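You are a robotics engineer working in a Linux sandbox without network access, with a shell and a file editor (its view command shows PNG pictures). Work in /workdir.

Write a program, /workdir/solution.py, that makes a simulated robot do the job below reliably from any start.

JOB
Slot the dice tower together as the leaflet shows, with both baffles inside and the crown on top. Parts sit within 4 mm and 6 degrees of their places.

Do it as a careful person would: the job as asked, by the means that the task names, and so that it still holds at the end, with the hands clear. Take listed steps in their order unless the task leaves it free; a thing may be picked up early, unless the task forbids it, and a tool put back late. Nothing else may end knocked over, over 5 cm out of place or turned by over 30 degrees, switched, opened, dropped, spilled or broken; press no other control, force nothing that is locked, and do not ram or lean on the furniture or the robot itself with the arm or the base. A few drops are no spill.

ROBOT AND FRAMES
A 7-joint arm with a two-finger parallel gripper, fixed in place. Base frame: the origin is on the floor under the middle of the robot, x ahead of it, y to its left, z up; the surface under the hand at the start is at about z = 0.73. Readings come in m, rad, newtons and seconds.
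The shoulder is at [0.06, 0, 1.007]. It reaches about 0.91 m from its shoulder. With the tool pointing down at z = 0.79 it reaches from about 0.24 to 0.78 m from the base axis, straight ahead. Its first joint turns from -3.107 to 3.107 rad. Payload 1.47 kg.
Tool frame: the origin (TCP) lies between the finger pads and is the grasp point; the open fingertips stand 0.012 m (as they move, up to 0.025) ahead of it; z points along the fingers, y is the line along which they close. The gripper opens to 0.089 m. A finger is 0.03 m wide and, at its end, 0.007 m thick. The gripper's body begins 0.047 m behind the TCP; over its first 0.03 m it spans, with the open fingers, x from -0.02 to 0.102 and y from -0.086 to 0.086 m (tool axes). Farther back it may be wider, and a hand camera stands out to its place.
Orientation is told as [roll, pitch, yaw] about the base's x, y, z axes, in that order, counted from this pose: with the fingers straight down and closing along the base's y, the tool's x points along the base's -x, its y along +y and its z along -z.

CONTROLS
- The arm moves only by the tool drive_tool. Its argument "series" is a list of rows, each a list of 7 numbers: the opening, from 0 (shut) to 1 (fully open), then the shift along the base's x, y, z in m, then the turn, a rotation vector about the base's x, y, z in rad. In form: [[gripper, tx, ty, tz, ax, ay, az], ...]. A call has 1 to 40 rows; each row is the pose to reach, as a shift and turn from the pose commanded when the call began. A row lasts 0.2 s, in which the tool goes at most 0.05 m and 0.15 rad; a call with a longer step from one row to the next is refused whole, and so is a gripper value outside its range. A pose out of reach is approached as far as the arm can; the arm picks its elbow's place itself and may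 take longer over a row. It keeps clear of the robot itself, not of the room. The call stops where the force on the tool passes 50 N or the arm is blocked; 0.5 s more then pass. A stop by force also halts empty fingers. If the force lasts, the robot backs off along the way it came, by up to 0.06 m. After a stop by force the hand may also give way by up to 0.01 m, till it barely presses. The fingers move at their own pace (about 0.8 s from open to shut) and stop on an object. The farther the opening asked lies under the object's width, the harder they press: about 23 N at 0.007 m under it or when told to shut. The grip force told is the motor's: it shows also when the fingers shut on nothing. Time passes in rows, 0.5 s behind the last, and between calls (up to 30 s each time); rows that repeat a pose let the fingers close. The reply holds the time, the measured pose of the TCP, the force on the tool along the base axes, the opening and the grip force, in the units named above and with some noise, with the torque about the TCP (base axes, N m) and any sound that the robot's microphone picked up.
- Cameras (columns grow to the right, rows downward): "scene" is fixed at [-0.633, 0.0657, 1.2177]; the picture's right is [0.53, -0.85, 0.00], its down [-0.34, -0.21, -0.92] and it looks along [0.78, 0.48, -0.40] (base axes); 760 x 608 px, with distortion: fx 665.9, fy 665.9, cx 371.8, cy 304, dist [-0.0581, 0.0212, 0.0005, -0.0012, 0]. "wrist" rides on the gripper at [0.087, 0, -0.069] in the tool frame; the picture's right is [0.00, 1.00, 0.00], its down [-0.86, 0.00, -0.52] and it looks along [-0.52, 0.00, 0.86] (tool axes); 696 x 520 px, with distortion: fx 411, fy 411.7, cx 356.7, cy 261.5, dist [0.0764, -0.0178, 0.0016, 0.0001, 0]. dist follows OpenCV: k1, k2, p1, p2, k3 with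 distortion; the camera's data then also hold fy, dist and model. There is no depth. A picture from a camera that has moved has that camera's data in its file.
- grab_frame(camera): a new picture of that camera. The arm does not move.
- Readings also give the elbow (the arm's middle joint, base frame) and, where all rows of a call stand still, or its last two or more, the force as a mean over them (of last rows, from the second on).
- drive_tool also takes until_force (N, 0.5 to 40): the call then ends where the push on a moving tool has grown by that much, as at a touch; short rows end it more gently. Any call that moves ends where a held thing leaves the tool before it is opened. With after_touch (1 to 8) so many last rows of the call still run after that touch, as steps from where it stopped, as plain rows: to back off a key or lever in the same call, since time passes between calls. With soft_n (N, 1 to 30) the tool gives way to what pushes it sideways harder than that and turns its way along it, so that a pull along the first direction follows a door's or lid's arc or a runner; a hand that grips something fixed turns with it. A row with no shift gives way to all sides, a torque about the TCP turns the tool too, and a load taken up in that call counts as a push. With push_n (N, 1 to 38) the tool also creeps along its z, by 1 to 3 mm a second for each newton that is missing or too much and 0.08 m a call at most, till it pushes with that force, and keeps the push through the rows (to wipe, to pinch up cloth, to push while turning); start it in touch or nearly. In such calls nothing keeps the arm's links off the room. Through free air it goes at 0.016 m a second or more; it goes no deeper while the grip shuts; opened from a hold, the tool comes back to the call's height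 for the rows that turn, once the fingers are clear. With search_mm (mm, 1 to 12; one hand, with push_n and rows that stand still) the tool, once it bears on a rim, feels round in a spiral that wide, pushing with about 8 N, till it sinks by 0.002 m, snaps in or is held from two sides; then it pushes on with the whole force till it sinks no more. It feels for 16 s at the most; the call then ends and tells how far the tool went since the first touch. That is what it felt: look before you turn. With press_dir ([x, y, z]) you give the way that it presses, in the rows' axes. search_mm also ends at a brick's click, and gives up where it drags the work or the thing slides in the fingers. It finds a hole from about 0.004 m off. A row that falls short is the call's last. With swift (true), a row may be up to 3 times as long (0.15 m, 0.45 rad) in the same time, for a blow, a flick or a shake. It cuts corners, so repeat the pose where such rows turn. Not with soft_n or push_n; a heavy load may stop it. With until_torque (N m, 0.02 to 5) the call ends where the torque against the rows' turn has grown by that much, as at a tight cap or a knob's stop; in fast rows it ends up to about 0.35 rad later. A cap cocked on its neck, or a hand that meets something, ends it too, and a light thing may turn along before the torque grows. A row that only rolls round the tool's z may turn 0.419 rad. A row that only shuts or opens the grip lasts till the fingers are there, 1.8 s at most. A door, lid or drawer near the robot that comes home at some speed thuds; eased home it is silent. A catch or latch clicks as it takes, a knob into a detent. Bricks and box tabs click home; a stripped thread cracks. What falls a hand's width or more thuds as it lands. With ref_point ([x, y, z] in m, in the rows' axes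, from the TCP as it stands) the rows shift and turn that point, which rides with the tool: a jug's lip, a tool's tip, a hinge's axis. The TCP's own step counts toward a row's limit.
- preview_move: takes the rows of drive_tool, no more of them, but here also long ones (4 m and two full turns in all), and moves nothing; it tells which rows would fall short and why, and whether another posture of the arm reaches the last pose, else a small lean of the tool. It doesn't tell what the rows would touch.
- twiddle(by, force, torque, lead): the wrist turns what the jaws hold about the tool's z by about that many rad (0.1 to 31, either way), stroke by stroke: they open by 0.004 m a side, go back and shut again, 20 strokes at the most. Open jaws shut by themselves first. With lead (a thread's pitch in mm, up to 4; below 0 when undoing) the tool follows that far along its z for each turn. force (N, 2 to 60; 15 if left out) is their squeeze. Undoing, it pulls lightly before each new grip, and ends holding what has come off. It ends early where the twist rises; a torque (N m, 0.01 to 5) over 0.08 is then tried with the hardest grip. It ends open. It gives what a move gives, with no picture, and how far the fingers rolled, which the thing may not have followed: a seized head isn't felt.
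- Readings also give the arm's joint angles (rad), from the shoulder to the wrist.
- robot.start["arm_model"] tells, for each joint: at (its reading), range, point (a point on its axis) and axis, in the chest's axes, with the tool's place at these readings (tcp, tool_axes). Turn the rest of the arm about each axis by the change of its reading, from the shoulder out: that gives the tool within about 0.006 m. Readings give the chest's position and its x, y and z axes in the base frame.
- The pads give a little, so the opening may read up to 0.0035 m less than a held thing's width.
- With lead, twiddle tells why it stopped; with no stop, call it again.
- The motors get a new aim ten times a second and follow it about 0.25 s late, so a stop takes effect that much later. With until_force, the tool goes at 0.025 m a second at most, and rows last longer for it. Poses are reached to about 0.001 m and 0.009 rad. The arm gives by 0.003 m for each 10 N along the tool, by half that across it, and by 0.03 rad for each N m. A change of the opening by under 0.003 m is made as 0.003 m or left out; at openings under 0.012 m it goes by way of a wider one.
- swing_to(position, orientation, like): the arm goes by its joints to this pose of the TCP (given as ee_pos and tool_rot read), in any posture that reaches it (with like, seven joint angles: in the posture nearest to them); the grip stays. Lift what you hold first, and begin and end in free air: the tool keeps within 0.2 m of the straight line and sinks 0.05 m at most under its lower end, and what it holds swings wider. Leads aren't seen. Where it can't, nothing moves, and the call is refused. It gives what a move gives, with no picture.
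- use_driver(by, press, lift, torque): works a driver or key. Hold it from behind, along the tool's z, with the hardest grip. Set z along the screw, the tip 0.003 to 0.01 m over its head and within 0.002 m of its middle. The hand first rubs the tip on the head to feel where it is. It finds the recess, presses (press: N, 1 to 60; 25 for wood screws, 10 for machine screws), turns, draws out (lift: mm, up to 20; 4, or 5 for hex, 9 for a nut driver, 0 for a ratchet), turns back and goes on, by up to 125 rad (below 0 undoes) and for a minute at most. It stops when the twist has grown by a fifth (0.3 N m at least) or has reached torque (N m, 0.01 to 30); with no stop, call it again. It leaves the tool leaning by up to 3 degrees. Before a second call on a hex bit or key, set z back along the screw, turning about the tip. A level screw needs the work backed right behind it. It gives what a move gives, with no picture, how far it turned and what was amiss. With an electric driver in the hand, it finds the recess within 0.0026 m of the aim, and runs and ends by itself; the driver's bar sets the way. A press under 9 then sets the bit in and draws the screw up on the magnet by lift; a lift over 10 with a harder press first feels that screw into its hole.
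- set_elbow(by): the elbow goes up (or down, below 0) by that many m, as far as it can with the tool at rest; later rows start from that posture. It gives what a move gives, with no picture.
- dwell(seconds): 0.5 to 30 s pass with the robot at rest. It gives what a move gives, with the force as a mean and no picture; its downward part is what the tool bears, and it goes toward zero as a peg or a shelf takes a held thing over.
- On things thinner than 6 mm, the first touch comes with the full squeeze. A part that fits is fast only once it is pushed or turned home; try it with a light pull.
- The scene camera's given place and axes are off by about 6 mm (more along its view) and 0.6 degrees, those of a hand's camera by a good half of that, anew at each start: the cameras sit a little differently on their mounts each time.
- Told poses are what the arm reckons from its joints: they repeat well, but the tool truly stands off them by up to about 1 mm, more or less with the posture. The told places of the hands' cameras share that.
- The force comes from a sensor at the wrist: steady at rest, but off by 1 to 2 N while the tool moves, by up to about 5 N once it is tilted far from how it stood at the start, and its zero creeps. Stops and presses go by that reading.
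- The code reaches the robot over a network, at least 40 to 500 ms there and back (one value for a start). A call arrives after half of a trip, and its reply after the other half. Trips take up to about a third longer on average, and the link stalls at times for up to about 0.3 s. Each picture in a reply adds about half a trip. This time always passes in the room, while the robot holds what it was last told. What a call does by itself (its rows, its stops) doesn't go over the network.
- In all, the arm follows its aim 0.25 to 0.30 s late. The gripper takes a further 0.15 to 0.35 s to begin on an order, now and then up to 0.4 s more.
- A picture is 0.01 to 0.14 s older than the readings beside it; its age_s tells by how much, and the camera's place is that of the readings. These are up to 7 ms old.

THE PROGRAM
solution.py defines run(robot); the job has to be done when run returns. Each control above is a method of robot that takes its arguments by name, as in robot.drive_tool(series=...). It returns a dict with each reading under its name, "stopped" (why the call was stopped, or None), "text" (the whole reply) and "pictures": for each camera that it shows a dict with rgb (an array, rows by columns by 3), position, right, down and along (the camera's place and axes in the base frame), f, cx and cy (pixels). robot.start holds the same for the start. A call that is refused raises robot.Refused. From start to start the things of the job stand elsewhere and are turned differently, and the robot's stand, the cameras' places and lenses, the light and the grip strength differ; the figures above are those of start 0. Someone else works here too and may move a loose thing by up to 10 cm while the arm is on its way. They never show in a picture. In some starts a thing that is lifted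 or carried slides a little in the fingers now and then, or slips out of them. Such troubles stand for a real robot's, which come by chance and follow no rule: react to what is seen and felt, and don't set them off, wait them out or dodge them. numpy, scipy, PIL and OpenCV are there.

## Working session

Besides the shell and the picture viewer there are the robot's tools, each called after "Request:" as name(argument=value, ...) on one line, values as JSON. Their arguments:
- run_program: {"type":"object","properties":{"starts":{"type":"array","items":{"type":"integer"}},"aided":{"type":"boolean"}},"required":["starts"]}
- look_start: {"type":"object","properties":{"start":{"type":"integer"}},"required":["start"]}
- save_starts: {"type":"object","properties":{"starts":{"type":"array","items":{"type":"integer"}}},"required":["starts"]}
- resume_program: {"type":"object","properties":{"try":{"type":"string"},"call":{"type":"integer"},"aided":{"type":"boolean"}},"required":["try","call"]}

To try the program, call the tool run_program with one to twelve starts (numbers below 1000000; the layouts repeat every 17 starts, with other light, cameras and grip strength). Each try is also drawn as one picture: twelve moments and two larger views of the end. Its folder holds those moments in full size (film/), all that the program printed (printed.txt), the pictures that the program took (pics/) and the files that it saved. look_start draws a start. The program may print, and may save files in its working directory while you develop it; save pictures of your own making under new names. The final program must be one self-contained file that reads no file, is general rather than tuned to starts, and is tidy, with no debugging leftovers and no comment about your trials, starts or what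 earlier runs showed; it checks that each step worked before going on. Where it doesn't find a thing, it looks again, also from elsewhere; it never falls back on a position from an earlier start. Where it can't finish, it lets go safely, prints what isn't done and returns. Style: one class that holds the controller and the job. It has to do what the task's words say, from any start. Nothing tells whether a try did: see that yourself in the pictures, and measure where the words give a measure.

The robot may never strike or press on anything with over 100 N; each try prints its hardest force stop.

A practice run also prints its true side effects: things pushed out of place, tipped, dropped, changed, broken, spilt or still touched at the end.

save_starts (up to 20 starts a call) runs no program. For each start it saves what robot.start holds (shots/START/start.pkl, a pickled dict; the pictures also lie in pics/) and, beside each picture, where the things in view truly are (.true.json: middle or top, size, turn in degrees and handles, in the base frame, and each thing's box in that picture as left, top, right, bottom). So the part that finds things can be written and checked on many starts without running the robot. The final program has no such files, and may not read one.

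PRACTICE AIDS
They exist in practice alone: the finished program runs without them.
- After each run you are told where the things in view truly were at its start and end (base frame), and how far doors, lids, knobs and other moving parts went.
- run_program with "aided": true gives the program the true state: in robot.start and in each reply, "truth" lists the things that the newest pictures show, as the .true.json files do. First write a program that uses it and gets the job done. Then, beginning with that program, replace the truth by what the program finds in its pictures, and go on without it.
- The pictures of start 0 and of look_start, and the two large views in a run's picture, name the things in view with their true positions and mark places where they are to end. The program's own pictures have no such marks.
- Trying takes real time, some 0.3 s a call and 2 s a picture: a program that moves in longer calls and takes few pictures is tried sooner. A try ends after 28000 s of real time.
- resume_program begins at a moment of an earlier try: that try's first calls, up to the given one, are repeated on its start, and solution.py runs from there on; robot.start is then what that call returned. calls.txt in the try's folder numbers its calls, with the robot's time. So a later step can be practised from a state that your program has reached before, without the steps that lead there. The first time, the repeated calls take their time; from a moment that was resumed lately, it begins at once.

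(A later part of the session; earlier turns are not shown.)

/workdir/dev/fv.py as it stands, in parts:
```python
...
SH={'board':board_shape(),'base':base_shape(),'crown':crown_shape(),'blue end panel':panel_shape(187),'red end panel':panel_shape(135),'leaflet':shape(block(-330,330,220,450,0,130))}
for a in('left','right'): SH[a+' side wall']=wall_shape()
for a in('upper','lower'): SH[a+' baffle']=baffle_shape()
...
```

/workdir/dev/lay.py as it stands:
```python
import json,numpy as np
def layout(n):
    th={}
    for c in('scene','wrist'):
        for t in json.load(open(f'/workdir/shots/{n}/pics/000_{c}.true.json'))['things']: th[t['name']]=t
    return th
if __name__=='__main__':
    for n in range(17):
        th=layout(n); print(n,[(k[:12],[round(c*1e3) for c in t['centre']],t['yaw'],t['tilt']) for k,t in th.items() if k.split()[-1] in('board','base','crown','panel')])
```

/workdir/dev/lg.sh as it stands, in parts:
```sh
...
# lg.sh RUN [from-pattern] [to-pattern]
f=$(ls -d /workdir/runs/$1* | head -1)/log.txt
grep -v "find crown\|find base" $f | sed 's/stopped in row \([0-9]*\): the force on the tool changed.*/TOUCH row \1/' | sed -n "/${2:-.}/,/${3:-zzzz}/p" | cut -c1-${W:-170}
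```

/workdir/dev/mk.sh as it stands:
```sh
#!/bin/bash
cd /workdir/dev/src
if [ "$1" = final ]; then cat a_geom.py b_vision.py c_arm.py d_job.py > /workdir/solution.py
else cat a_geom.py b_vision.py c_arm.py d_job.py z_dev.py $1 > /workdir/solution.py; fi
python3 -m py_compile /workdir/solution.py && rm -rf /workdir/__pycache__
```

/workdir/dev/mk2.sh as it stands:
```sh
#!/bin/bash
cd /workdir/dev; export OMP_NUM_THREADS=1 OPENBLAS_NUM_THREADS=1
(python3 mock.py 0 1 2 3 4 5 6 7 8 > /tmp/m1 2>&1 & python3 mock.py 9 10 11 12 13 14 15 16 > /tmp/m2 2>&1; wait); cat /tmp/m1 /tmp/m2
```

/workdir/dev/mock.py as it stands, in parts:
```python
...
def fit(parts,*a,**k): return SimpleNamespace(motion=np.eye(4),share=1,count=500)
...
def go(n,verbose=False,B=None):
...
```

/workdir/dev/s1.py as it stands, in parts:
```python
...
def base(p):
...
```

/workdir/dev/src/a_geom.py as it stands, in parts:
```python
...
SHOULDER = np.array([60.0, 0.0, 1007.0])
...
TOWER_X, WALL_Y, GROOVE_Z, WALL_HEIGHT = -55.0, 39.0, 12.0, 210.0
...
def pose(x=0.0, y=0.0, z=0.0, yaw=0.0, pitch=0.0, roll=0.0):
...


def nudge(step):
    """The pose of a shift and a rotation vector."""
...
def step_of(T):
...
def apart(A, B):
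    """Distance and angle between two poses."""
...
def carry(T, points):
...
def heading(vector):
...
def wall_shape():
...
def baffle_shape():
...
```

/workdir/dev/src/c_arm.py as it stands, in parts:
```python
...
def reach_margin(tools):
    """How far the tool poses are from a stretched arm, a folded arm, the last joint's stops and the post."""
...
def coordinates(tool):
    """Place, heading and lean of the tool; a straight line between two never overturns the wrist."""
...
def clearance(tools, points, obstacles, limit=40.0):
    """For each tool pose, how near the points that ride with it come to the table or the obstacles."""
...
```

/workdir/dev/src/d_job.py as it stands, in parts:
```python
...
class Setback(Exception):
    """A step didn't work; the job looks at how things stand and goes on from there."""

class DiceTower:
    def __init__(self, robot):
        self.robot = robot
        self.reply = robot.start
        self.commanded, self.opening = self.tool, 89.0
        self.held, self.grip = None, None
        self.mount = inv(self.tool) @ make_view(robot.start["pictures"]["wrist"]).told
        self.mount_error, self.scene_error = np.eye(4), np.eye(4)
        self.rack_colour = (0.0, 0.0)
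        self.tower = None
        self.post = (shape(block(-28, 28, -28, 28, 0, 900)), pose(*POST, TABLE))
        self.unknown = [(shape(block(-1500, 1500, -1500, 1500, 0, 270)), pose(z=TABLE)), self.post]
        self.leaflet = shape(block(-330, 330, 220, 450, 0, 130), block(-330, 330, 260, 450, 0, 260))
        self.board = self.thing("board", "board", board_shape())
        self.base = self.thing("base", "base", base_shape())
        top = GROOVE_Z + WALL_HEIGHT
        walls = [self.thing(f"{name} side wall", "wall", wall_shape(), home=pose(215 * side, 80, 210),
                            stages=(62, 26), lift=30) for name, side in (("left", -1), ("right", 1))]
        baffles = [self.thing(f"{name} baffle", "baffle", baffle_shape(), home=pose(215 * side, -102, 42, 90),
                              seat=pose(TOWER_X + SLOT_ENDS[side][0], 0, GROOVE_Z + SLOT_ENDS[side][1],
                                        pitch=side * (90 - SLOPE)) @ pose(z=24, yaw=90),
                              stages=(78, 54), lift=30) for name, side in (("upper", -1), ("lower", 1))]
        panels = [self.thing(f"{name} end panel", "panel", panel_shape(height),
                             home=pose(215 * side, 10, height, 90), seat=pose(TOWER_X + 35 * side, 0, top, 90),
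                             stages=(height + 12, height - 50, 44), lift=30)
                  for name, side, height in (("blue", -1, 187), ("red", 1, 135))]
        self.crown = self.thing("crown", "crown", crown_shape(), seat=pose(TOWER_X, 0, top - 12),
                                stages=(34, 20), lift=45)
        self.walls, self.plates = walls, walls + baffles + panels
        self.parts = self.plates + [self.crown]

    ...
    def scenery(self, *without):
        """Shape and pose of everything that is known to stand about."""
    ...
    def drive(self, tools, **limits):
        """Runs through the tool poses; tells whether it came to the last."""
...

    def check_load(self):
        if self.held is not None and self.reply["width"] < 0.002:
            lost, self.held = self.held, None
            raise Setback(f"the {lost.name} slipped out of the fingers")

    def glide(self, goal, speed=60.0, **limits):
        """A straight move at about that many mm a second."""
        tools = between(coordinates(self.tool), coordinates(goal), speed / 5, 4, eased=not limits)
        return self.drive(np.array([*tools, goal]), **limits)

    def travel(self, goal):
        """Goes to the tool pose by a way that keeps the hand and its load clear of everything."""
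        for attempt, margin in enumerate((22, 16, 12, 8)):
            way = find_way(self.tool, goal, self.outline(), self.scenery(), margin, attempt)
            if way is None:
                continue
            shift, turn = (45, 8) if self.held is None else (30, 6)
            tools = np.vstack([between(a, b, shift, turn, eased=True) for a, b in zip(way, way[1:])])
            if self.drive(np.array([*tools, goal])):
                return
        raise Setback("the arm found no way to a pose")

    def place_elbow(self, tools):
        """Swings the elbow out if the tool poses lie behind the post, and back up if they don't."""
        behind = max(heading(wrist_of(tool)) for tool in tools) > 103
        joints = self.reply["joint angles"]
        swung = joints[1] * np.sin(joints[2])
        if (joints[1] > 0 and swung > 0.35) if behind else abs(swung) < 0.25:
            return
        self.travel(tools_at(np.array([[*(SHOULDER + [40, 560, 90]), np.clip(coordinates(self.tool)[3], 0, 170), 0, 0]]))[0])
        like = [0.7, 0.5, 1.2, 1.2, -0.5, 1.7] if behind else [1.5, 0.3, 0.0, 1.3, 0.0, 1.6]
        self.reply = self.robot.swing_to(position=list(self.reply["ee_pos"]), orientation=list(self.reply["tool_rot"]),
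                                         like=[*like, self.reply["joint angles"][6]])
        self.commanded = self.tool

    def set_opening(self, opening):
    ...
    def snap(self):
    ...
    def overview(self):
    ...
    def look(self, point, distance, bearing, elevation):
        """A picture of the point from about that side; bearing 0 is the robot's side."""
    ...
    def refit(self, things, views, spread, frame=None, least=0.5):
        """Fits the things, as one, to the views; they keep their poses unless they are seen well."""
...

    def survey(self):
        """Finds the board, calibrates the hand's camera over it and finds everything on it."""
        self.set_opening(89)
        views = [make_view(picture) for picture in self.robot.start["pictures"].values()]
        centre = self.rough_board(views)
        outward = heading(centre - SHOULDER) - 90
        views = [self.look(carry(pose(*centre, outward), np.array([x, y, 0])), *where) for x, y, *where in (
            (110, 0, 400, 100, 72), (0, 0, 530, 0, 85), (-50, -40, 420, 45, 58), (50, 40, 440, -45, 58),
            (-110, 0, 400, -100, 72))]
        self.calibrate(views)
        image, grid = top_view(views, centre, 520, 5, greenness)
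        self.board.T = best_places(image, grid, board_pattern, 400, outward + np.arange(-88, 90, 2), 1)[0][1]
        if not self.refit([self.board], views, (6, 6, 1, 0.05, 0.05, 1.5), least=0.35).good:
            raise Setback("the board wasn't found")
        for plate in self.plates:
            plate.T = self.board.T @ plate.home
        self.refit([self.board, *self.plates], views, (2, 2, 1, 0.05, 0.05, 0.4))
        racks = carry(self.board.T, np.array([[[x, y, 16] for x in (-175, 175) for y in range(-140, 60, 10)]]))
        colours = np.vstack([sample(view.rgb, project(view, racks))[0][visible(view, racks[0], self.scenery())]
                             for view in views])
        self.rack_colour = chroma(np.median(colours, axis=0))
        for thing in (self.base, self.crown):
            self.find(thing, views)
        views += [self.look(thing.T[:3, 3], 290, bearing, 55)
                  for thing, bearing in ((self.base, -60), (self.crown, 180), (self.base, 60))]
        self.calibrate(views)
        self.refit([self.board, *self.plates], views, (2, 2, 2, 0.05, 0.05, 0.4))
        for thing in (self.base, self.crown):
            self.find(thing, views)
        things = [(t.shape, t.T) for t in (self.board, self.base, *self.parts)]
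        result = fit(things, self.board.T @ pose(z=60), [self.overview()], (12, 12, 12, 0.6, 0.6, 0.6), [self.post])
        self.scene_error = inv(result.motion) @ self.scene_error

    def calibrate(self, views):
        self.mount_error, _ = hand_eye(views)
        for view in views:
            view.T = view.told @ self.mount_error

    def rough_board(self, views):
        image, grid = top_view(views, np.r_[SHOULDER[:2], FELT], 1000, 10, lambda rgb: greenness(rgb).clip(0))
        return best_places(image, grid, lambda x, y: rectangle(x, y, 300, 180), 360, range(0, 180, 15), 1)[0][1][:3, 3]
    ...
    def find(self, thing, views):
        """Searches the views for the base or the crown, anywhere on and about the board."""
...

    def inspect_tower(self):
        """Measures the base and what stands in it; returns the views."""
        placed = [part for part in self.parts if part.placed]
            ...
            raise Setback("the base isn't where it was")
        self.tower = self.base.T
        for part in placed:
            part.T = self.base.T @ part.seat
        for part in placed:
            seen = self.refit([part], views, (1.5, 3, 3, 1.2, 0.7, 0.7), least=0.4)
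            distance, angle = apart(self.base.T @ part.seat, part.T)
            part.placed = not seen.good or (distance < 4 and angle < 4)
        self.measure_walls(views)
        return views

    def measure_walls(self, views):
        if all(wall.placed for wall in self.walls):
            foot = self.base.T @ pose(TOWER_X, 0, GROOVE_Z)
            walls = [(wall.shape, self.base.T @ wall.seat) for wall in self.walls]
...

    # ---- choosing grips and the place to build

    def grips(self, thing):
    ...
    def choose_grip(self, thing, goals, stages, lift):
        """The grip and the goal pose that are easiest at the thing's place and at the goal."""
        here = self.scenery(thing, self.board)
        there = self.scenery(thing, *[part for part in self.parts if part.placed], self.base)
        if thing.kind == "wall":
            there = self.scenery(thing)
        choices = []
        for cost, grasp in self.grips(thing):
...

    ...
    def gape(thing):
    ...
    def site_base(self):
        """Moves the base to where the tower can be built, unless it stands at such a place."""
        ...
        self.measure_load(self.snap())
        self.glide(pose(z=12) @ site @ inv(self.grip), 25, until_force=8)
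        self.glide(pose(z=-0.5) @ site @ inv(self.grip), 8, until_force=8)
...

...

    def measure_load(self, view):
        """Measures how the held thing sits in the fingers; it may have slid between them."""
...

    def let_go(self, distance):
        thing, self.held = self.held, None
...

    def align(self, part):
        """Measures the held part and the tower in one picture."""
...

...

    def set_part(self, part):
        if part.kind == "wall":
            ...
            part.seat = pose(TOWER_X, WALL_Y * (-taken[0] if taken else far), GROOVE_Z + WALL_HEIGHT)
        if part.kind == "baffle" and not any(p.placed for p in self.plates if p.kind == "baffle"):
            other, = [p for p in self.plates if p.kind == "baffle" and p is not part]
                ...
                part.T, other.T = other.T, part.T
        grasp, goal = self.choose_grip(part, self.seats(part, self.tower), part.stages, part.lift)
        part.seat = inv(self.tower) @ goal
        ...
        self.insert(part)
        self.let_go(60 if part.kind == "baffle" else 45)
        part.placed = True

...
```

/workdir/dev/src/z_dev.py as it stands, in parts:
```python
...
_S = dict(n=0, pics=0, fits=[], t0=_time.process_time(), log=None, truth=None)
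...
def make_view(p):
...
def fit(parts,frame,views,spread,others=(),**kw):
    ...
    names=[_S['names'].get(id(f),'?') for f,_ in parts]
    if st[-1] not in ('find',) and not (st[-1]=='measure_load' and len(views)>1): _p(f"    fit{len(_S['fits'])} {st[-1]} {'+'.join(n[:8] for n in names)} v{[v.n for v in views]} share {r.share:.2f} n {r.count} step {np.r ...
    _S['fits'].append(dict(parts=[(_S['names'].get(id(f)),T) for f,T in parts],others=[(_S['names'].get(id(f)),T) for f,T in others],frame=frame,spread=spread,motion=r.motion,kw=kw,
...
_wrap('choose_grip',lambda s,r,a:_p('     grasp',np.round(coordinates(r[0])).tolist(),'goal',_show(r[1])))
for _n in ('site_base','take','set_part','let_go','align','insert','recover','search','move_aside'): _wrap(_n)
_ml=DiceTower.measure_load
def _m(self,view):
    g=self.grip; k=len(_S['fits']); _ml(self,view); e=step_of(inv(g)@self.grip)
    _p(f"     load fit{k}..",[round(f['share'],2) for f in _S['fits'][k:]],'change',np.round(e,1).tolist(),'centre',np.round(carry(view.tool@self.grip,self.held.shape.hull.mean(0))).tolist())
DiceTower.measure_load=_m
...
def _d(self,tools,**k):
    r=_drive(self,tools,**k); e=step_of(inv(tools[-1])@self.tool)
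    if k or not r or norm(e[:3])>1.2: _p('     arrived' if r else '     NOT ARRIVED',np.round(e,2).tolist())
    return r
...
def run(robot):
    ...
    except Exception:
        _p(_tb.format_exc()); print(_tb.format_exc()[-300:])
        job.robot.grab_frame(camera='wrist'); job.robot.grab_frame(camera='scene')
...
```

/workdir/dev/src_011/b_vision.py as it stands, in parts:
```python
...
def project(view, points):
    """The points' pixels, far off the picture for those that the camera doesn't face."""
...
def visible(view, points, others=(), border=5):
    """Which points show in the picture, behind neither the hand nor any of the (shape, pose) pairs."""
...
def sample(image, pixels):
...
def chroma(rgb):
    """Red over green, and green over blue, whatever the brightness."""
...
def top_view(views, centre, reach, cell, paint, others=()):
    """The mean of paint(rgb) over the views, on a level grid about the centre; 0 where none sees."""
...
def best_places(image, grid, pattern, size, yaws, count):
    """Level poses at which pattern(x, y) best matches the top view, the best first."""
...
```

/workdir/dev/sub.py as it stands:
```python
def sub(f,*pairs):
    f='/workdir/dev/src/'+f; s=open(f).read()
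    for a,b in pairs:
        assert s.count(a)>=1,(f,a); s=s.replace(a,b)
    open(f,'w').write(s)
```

View /workdir/pics/a.png

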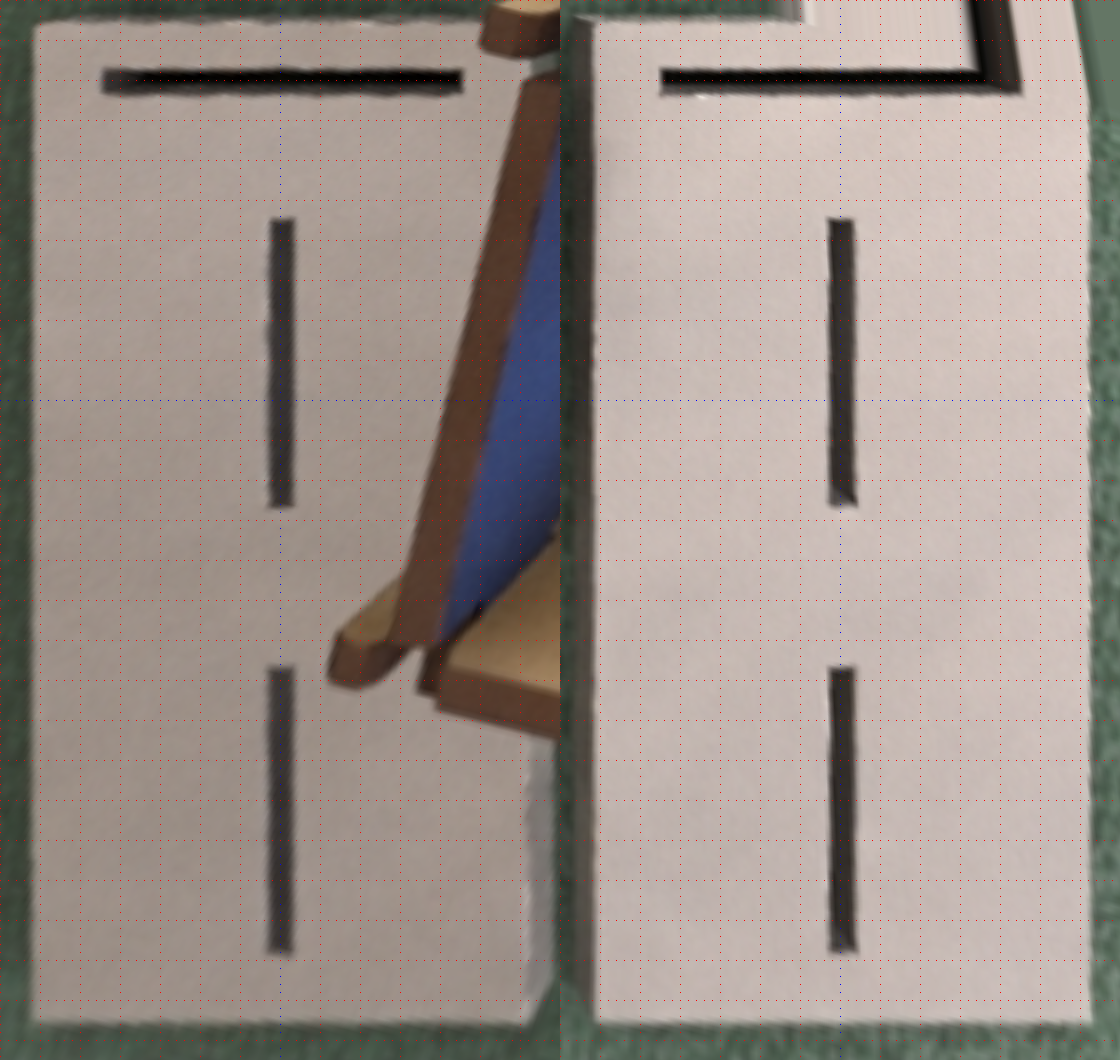

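```bash
cd /workdir/dev; python3 - <<'E'
from sub import sub
s=open('src/d_job.py').read()
def between(a,b): i=s.index(a); return s[i:s.index(b,i)]
sub('d_job.py',
(between("    def check_load","    def glide"),'''    def check_load(self):
        if self.held is not None and self.reply["stopped"]:
            self.reply = self.robot.dwell(seconds=1.0)
        if self.held is not None and not self.grasps(self.held):
            lost, self.held = self.held, None
            raise Setback(f"the {lost.name} slipped out of the fingers")

    def grasps(self, thing):
        return abs(self.reply["width"] * 1e3 - (65 if thing is self.base else 6)) < 3.8

'''),
(between("            if self.drive(np.array([*tools, goal])):","    def place_elbow"),'''            if not self.drive(np.array([*tools, goal])):
                raise Setback("the arm was held up on its way")
            return
        raise Setback("the arm found no way to a pose")

'''),
(between("    def survey","    def calibrate"),'''    def survey(self):
        """Looks over the board, calibrates the cameras there and finds everything that is on it."""
        self.set_opening(89)
        if self.board.T is None:
            centre = self.rough_board([make_view(picture) for picture in self.robot.start["pictures"].values()])
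        else:
            centre = self.board.T[:3, 3]
        outward = heading(centre - SHOULDER) - 90
        views = [self.look(carry(pose(*centre, outward), np.array([x, y, 0])), *where) for x, y, *where in (
            (110, 0, 400, 100, 72), (0, 0, 530, 0, 85), (-50, -40, 420, 45, 58), (50, 40, 440, -45, 58),
            (-110, 0, 400, -100, 72))]
        self.calibrate(views)
        if self.board.T is None:
            self.find_board(views, centre, outward)
        loose = [thing for thing in (self.base, self.crown) if not thing.placed]
        for thing in loose:
            self.find(thing, views)
        views += [self.look(thing.T[:3, 3], 290, bearing, 55)
                  for thing, bearing in ((self.base, -60), (self.crown, 180), (self.base, 60))]
        self.calibrate(views)
        self.refit([self.board], views, (2, 2, 2, 0.05, 0.05, 0.4), least=0.35)
        for thing in loose:
            self.find(thing, views)
        for plate in self.plates:
            if not plate.placed:
                self.find_plate(plate, views)
        things = [(t.shape, t.T) for t in (self.board, self.base, *self.parts)]
        result = fit(things, self.board.T @ pose(z=60), [self.overview()], (12, 12, 12, 0.6, 0.6, 0.6), [self.post])
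        self.scene_error = inv(result.motion) @ self.scene_error

    def find_board(self, views, centre, outward):
        image, grid = top_view(views, centre, 520, 5, greenness)
        self.board.T = best_places(image, grid, board_pattern, 400, outward + np.arange(-88, 90, 2), 1)[0][1]
        if not self.refit([self.board], views, (6, 6, 1, 0.05, 0.05, 1.5), least=0.35).good:
            self.board.T = None
            raise Setback("the board wasn't found")
        for plate in self.plates:
            plate.T = self.board.T @ plate.home
        self.refit([self.board, *self.plates], views, (2, 2, 1, 0.05, 0.05, 0.4))
        racks = carry(self.board.T, np.array([[[x, y, 16] for x in (-175, 175) for y in range(-140, 60, 10)]]))
        colours = np.vstack([sample(view.rgb, project(view, racks))[0][visible(view, racks[0], self.scenery())]
                             for view in views])
        self.rack_colour = chroma(np.median(colours, axis=0))

    def find_plate(self, plate, views):
        plate.T = self.board.T @ plate.home
        if not self.refit([plate], views, (1, 2, 1, 1, 0.2, 0.5)).good:
            raise Failure(f"the {plate.name} isn't in its rack")

'''),
(between("        self.tower = self.base.T\n        for part in placed","    # ---- choosing"),'''        for part in placed:
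            part.T = self.base.T @ part.seat
        for part in placed:
            self.refit([part], views, (1.5, 3, 3, 1.2, 0.7, 0.7), least=0.4)
        steps = [step_of(inv(self.base.T) @ wall.T @ inv(wall.seat)) for wall in self.walls if wall.placed]
        self.tower = self.base.T @ nudge(np.mean(steps, axis=0)) if len(steps) == 2 else self.base.T

    def offset(self, part):
        """Shift and turn of a placed part from its seat."""
        return step_of(inv(self.base.T @ part.seat) @ part.T)

'''),
('"""Measures the base and what stands in it; returns the views."""','"""Measures the base and what stands in it."""'),
(between("        self.glide(pose(z=12) @ site","    def measure_load"),'''        self.set_down(site)
        self.back_off(self.base, 60)

    # ---- taking and setting

    def approach(self, thing, grasp):
        """Brings the open fingers to a little before the grasp, and measures the thing from there."""
        self.set_opening(self.gape(thing))
        self.travel(thing.T @ grasp @ pose(z=-65))
        spread = (2, 2, 1, 1.5, 1.5, 1.5) if thing is self.crown else (1, 1.5, 0.5, 0.5, 0.1, 0.7)
        if not self.refit([thing], [self.snap()], spread, least=0.4).good:
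            raise Setback(f"the {thing.name} isn't where it was")
        self.glide(thing.T @ grasp @ pose(z=-58))

    def seize(self, thing, grasp):
        if self.glide(thing.T @ grasp, 25, until_force=5):
            self.set_opening(0)
        if self.opening > 0 or not self.grasps(thing):
            self.set_opening(self.gape(thing))
            self.glide(thing.T @ grasp @ pose(z=-65))
            raise Setback(f"the fingers didn't get the {thing.name}")
        self.held, self.grip = thing, inv(grasp)

    def take(self, thing, grasp, lift):
        """Lifts the thing; if it slides far in the fingers, stands it down and grips it afresh."""
        self.approach(thing, grasp)
        sunk = 16 if thing.kind in ("wall", "panel", "baffle") else 0
        for attempt in range(4):
            self.seize(thing, grasp)
            self.glide(pose(*thing.T[:3, 2] * lift) @ self.tool, 30)
            self.measure_load(self.snap())
            slide, tilt = apart(grasp, inv(self.grip))
            if attempt == 3 or (slide < (12 if thing.kind in ("wall", "panel") else 6) and tilt < 3):
                return
            if sunk and (inv(thing.T) @ self.tool @ self.grip)[2, 3] > sunk - 1:
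                thing.T, sunk = thing.T @ pose(y=8, z=sunk), 0
                self.glide(thing.T @ pose(z=8) @ inv(self.grip), 20)
            self.set_down(thing.T)

    def set_down(self, T):
        self.glide(T @ pose(z=5) @ inv(self.grip), 25, until_force=8)
        self.glide(T @ pose(z=-0.5) @ inv(self.grip), 8, until_force=8)
        self.let_go()

'''),
(between("    def let_go","    def align"),'''    def let_go(self):
        thing, self.held = self.held, None
        thing.T = self.tool @ self.grip
        self.set_opening(self.gape(thing))

    def back_off(self, thing, distance):
        self.glide(pose(*thing.T[:3, 2] * distance) @ self.tool, 40)

'''),
(between("        self.let_go(60 if","def run"),'''        self.let_go()
        part.placed = True
        self.back_off(part, 65)

    def straighten(self, wall):
        """Pinches a leaning wall at its top and stands it upright."""
        seat = self.base.T @ wall.seat
        grasp, _ = self.choose_grip(wall, [seat], (), 45)
        self.place_elbow([seat @ grasp])
        self.approach(wall, grasp)
        self.seize(wall, grasp)
        self.glide(seat @ pose(y=-0.3 * np.sign(wall.seat[1, 3])) @ grasp, 8, until_force=7)
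        self.let_go()
        self.back_off(wall, 65)

    def work(self):
        self.survey()
        if not any(part.placed for part in self.parts):
            self.site_base()
        for part in self.parts:
            if not part.placed:
                self.inspect_tower()
                leaning = [wall for wall in self.walls if wall.placed and abs(self.offset(wall)[1]) > 3]
                for wall in leaning:
                    self.straighten(wall)
                if leaning:
                    self.inspect_tower()
                self.set_part(part)
        self.inspect_tower()

    def build(self):
        for _ in range(4):
            try:
                return self.work()
            except Setback as setback:
                print(setback)
                if self.held is not None:
                    raise


'''),
('''class DiceTower:''','''class Failure(Exception):
    """Nothing more can be done."""


class DiceTower:'''),
("""        there = self.scenery(thing, *[part for part in self.parts if part.placed], self.base)
        if thing.kind == "wall":
            there = self.scenery(thing)
""","""        there = self.scenery(thing, *[part for part in self.parts if part.placed], self.base)
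        if thing.kind == "wall":
            there = self.scenery(thing)
"""),
)
z=open('src/z_dev.py').read()
z=z.replace("[round(f['share'],2) for f in _S['fits'][k:]]","' '.join('%.0f'%(100*f['share']) for f in _S['fits'][k:])")
z=z.replace("'recover','search','move_aside'","'set_down','straighten','recover','search','move_aside'")
z=z.replace("""    if st[-1] not in ('find',) and not (st[-1]=='measure_load' and len(views)>1): _p""","""    if st[-1] not in ('find','measure_load'): _p""")
z=z.replace("print(_tb.format_exc()[-300:])","print(_tb.format_exc()[-100:])")
open('src/z_dev.py','w').write(z)
E
cat > br.py <<'E'
# brief of runs: br.py RUNPREFIX...
import sys,glob,re,json
for pre in sys.argv[1:]:
  for run in sorted(glob.glob(f'/workdir/runs/{pre}*')):
    try: L=open(run+'/log.txt').read().split('\n')
    except Exception: print(run,'no log'); continue
    out=[run.split('/')[-1]]; fn=''; state=[]
    for l in L:
        if l.startswith('>'):
            w=l.split(); fn=w[1]; name=''.join(x[:3] for x in w[2:-2][:2])
            if fn=='set_part': out.append('|'+name)
            elif fn in('set_down','straighten','survey','reseat','recover','retrieve','rescue'): out.append(fn.upper()+name)
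            if fn=='inspect_tower': state=[]
        elif 'load fit' in l:
            e=json.loads(re.search(r'change (\[.*?\])',l).group(1)); sh=l.split('..')[1].split('change')[0].split()
            if max(map(abs,e[:3]))>2.5 or max(map(abs,e[3:]))>2: out.append('slide(%.0f,%.0f,%.0f°)'%(e[0],e[2],max(e[3:],key=abs)))
            if max(map(int,sh[:-1] or sh))<55: out.append('lowshare%d'%max(map(int,sh[:-1] or sh)))
        elif 'NOT ARRIVED' in l:
            e=json.loads(l[l.index('['):]); out.append('stop[%.0f]'%max(e[:3],key=abs))
        elif 'SETBACK' in l: out.append('!!'+l[11:]+'!!')
        elif 'Error' in l or 'Failure' in l and 'raise' not in l: out.append('!!!'+l[:90])
        elif 'REFUSED' in l: out.append(l[:80])
        elif re.match(r'    fit\d+ ',l):
            sh=float(re.search(r'share ([\d.]+)',l).group(1)); n=int(re.search(r' n (\d+)',l).group(1))
            if sh<0.5 and n>40: out.append('weak:'+' '.join(l.split()[:3])+'=%.2f'%sh)
        elif re.match(r'      (left|right|upper|lower|blue|red|crown)',l) and fn=='inspect_tower':
            e=json.loads(l[l.index('['):])
            if abs(e[2])<100:
                state.append(max(map(abs,e[:3])))
                if state[-1]>2.5: out.append('off:'+l.split()[0]+str(e[:3]).replace(' ',''))
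    t=[l for l in L if l.startswith('  #')]
    print(' '.join(out),'END',len(state),'max %.1f'%max(state or [0]),t[-1].split()[1] if t else '')
E
./mk.sh; OMP_NUM_THREADS=1 python3 mock.py 1 2>&1 | tail -12; python3 br.py 012
```

```text
Traceback (most recent call last):
  File "/workdir/dev/mock.py", line 41, in <module>
    for n in (map(int,sys.argv[1:]) if sys.argv[1:] else range(17)): go(n,len(sys.argv)==2)
                                                                     ~~^^^^^^^^^^^^^^^^^^^^
  File "/workdir/dev/mock.py", line 34, in go
    try: getattr(job,'main',job.build)(); res='ok'
         ~~~~~~~~~~~~~~~~~~~~~~~~~~~~~^^
  File "d_job", line 509, in build
  File "d_job", line 503, in work
  File "d_job", line 474, in set_part
  File "d_job", line 112, in travel
Setback: the arm found no way to a poseTraceback (most recent call last):
  File "/workdir/dev/br.py", line 17, in <module>
    if max(map(int,sh[:-1] or sh))<55: out.append('lowshare%d'%max(map(int,sh[:-1] or sh)))
       ~~~^^^^^^^^^^^^^^^^^^^^^^^^
ValueError: invalid literal for int() with base 10: '[np.float64(0.74),'
```

```bash
cd /workdir/dev; cat > /tmp/t.py <<'E'
exec(open('/workdir/dev/mock.py').read().split("if __name__")[0])
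_fw=find_way
def find_way(*a):
    r=_fw(*a)
    if r is None:
        pickle.dump(a,open('/tmp/fw.pkl','wb')); s,g,P,O,m,_=a
        print(np.round(coordinates(s)),np.round(coordinates(g)),clearance(np.array([s,g]),P,O),reach_margin(np.array([s,g])))
        for d in ([-30,0,0],[-60,0,0],[-60,-30,0],[-100,-50,0],[-100,-100,0]):
            print(d,[(clearance((pose(*d)@T)[None],P,O).round(1),reach_margin(pose(*d)@T).round(1)) for T in (s,g)])
        sys.exit()
    return r
go(1)
E
OMP_NUM_THREADS=1 python3 /tmp/t.py
```

```text
[280. 670. 960.   0.  -0. -24.] [ 109.  534. 1011.  166.    6.   23.] [14.       16.378338] [ 20.1186623  140.59430068]
[-30, 0, 0] [(array([14.], dtype=float32), np.float64(24.3)), (array([19.3], dtype=float32), np.float64(148.0))]
[-60, 0, 0] [(array([14.], dtype=float32), np.float64(27.2)), (array([24.1], dtype=float32), np.float64(153.9))]
[-60, -30, 0] [(array([12.], dtype=float32), np.float64(55.9)), (array([40.], dtype=float32), np.float64(180.0))]
[-100, -50, 0] [(array([-1.6], dtype=float32), np.float64(76.9)), (array([40.], dtype=float32), np.float64(183.0))]
[-100, -100, 0] [(array([-13.2], dtype=float32), np.float64(124.3)), (array([40.], dtype=float32), np.float64(185.8))]
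```

```bash
cd /workdir/dev; python3 - <<'E'
from sub import sub
s=open('src/d_job.py').read()
def between(a,b): i=s.index(a); return s[i:s.index(b,i)]
sub('d_job.py',
(between('        if part.kind == "baffle" and not any(p.placed',"        grasp, goal = self.choose_grip(part, self.seats"),
'''        # Of two like parts, the one nearer to where it goes in is taken.
        entry = self.tower @ part.seat @ pose(z=200)
        twin = min((p for p in self.parts if p.shape is part.shape and not p.placed),
                   key=lambda p: apart(p.T, entry)[0])
        if twin is not part:
            part.T, twin.T, part.home, twin.home = twin.T, part.T, twin.home, part.home
'''),
("        top = GROOVE_Z + WALL_HEIGHT\n","        top, wall, baffle = GROOVE_Z + WALL_HEIGHT, wall_shape(), baffle_shape()\n"),
('"wall", wall_shape(), home','"wall", wall, home'),('"baffle", baffle_shape(), home','"baffle", baffle, home'),
('(("left", -1), ("right", 1))','(("first", -1), ("second", 1))'),
)
for f,a,b in (('fv.py',"for a in('left','right')","for a in('left','right','first','second')"),('br.py','(left|right|','(first|second|')):
    t=open(f).read(); open(f,'w').write(t.replace(a,b))
E
./mk.sh; ./mk2.sh | cut -c1-180
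```

```text
0 ok base [-42, 54, 89] -> [0, 25, 166] crown [81, -183, -122]  leans 0/52 0/-24 0/-8 0/3 0/3 0/-24 0/-24 0/35 rows 2268 calls 170 pics 57 reach 9 cpu 41
1 ok base [0, 55, 0] -> [0, -5, 166] crown [-63, -170, -117]  leans 0/52 24/-19 16/-13 0/3 0/3 0/-24 0/-24 0/35 rows 2285 calls 166 pics 57 reach 3 cpu 48
2 ok base [0, 55, 0] -> [0, 25, 180] crown [65, -175, 24]  leans 0/52 24/-19 32/-2 0/3 0/3 8/-22 0/-24 0/35 rows 2308 calls 167 pics 57 reach 11 cpu 73
3 ok base [0, 55, 0] -> [0, 55, 166] crown [-15, -140, 9]  leans 0/52 0/-24 0/-8 0/3 0/3 0/-24 0/-24 0/35 rows 2299 calls 170 pics 57 reach 43 cpu 42
4 ok base [-34, 112, -180] -> [0, 70, 166] crown [84, -113, 102]  leans 0/52 0/-24 0/-8 0/3 0/3 0/-24 0/-24 0/35 rows 2144 calls 161 pics 57 reach 17 cpu 36
5 ok base [0, 53, 0] -> [-15, 25, 180] crown [-38, -102, 86]  leans 0/52 16/-21 16/-5 0/3 0/3 8/-22 0/-24 0/35 rows 2362 calls 168 pics 57 reach 4 cpu 55
6 ok base [-19, 84, 166] -> [0, 55, 166] crown [74, -182, 134]  leans 0/52 0/-24 0/-8 0/3 0/3 0/-24 0/-24 0/35 rows 2160 calls 165 pics 57 reach 17 cpu 39
7 ok base [0, 55, 0] -> [30, 70, 0] crown [45, -87, -42]  leans 0/52 0/-16 8/-22 0/3 0/3 16/-21 8/-22 0/35 rows 2161 calls 164 pics 57 reach 4 cpu 29
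8 ok base [25, 30, 107] -> [15, 25, -180] crown [5, -172, 19]  leans 0/52 0/-24 0/-8 0/3 0/3 0/-24 0/-24 0/35 rows 2258 calls 169 pics 57 reach 36 cpu 40
9 ok base [0, 55, 0] -> [0, 55, 166] crown [77, -120, 165]  leans 0/52 0/-24 0/-8 0/3 0/3 0/-24 0/-24 0/35 rows 2251 calls 165 pics 57 reach 37 cpu 39
10 ok base [0, 55, 0] -> [15, -35, 14] crown [40, -186, -100]  leans 0/52 16/-13 0/-24 0/3 0/3 0/-24 0/-24 0/35 rows 2085 calls 157 pics 57 reach 17 cpu 34
11 ok base [0, 55, 0] -> [15, 55, -14] crown [-8, -160, 102]  leans 0/52 0/-8 0/-24 0/3 0/3 0/-24 0/-24 0/35 rows 2161 calls 163 pics 57 reach 16 cpu 30
12 ok base [0, 55, 0] -> [0, 55, 180] crown [-22, -135, 141]  leans 0/52 0/-24 16/-13 0/3 0/3 8/-22 8/-22 0/35 rows 2303 calls 167 pics 57 reach 9 cpu 45
13 ok base [0, 55, 0] -> [0, 25, 180] crown [3, -139, 26]  leans 0/52 24/-19 32/-2 0/3 0/3 8/-22 0/-24 0/35 rows 2319 calls 167 pics 57 reach 11 cpu 80
14 ok base [-10, 81, 13] -> [0, 70, 180] crown [51, -83, -175]  leans 0/52 0/-24 0/-8 0/3 0/3 0/-24 0/-24 0/35 rows 2248 calls 167 pics 57 reach 32 cpu 40
15 ok base [-7, 46, -167] -> [-7, 46, -167] crown [60, -128, 50]  leans 0/-24 0/-8 0/3 0/3 0/-24 0/-24 0/35 rows 2168 calls 159 pics 54 reach 32 cpu 41
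16 ok base [0, 55, 0] -> [0, 55, 166] crown [-46, -81, -96]  leans 0/52 0/-24 0/-8 0/3 0/3 0/-24 0/-24 0/35 rows 2345 calls 173 pics 57 reach 20 cpu 46
```

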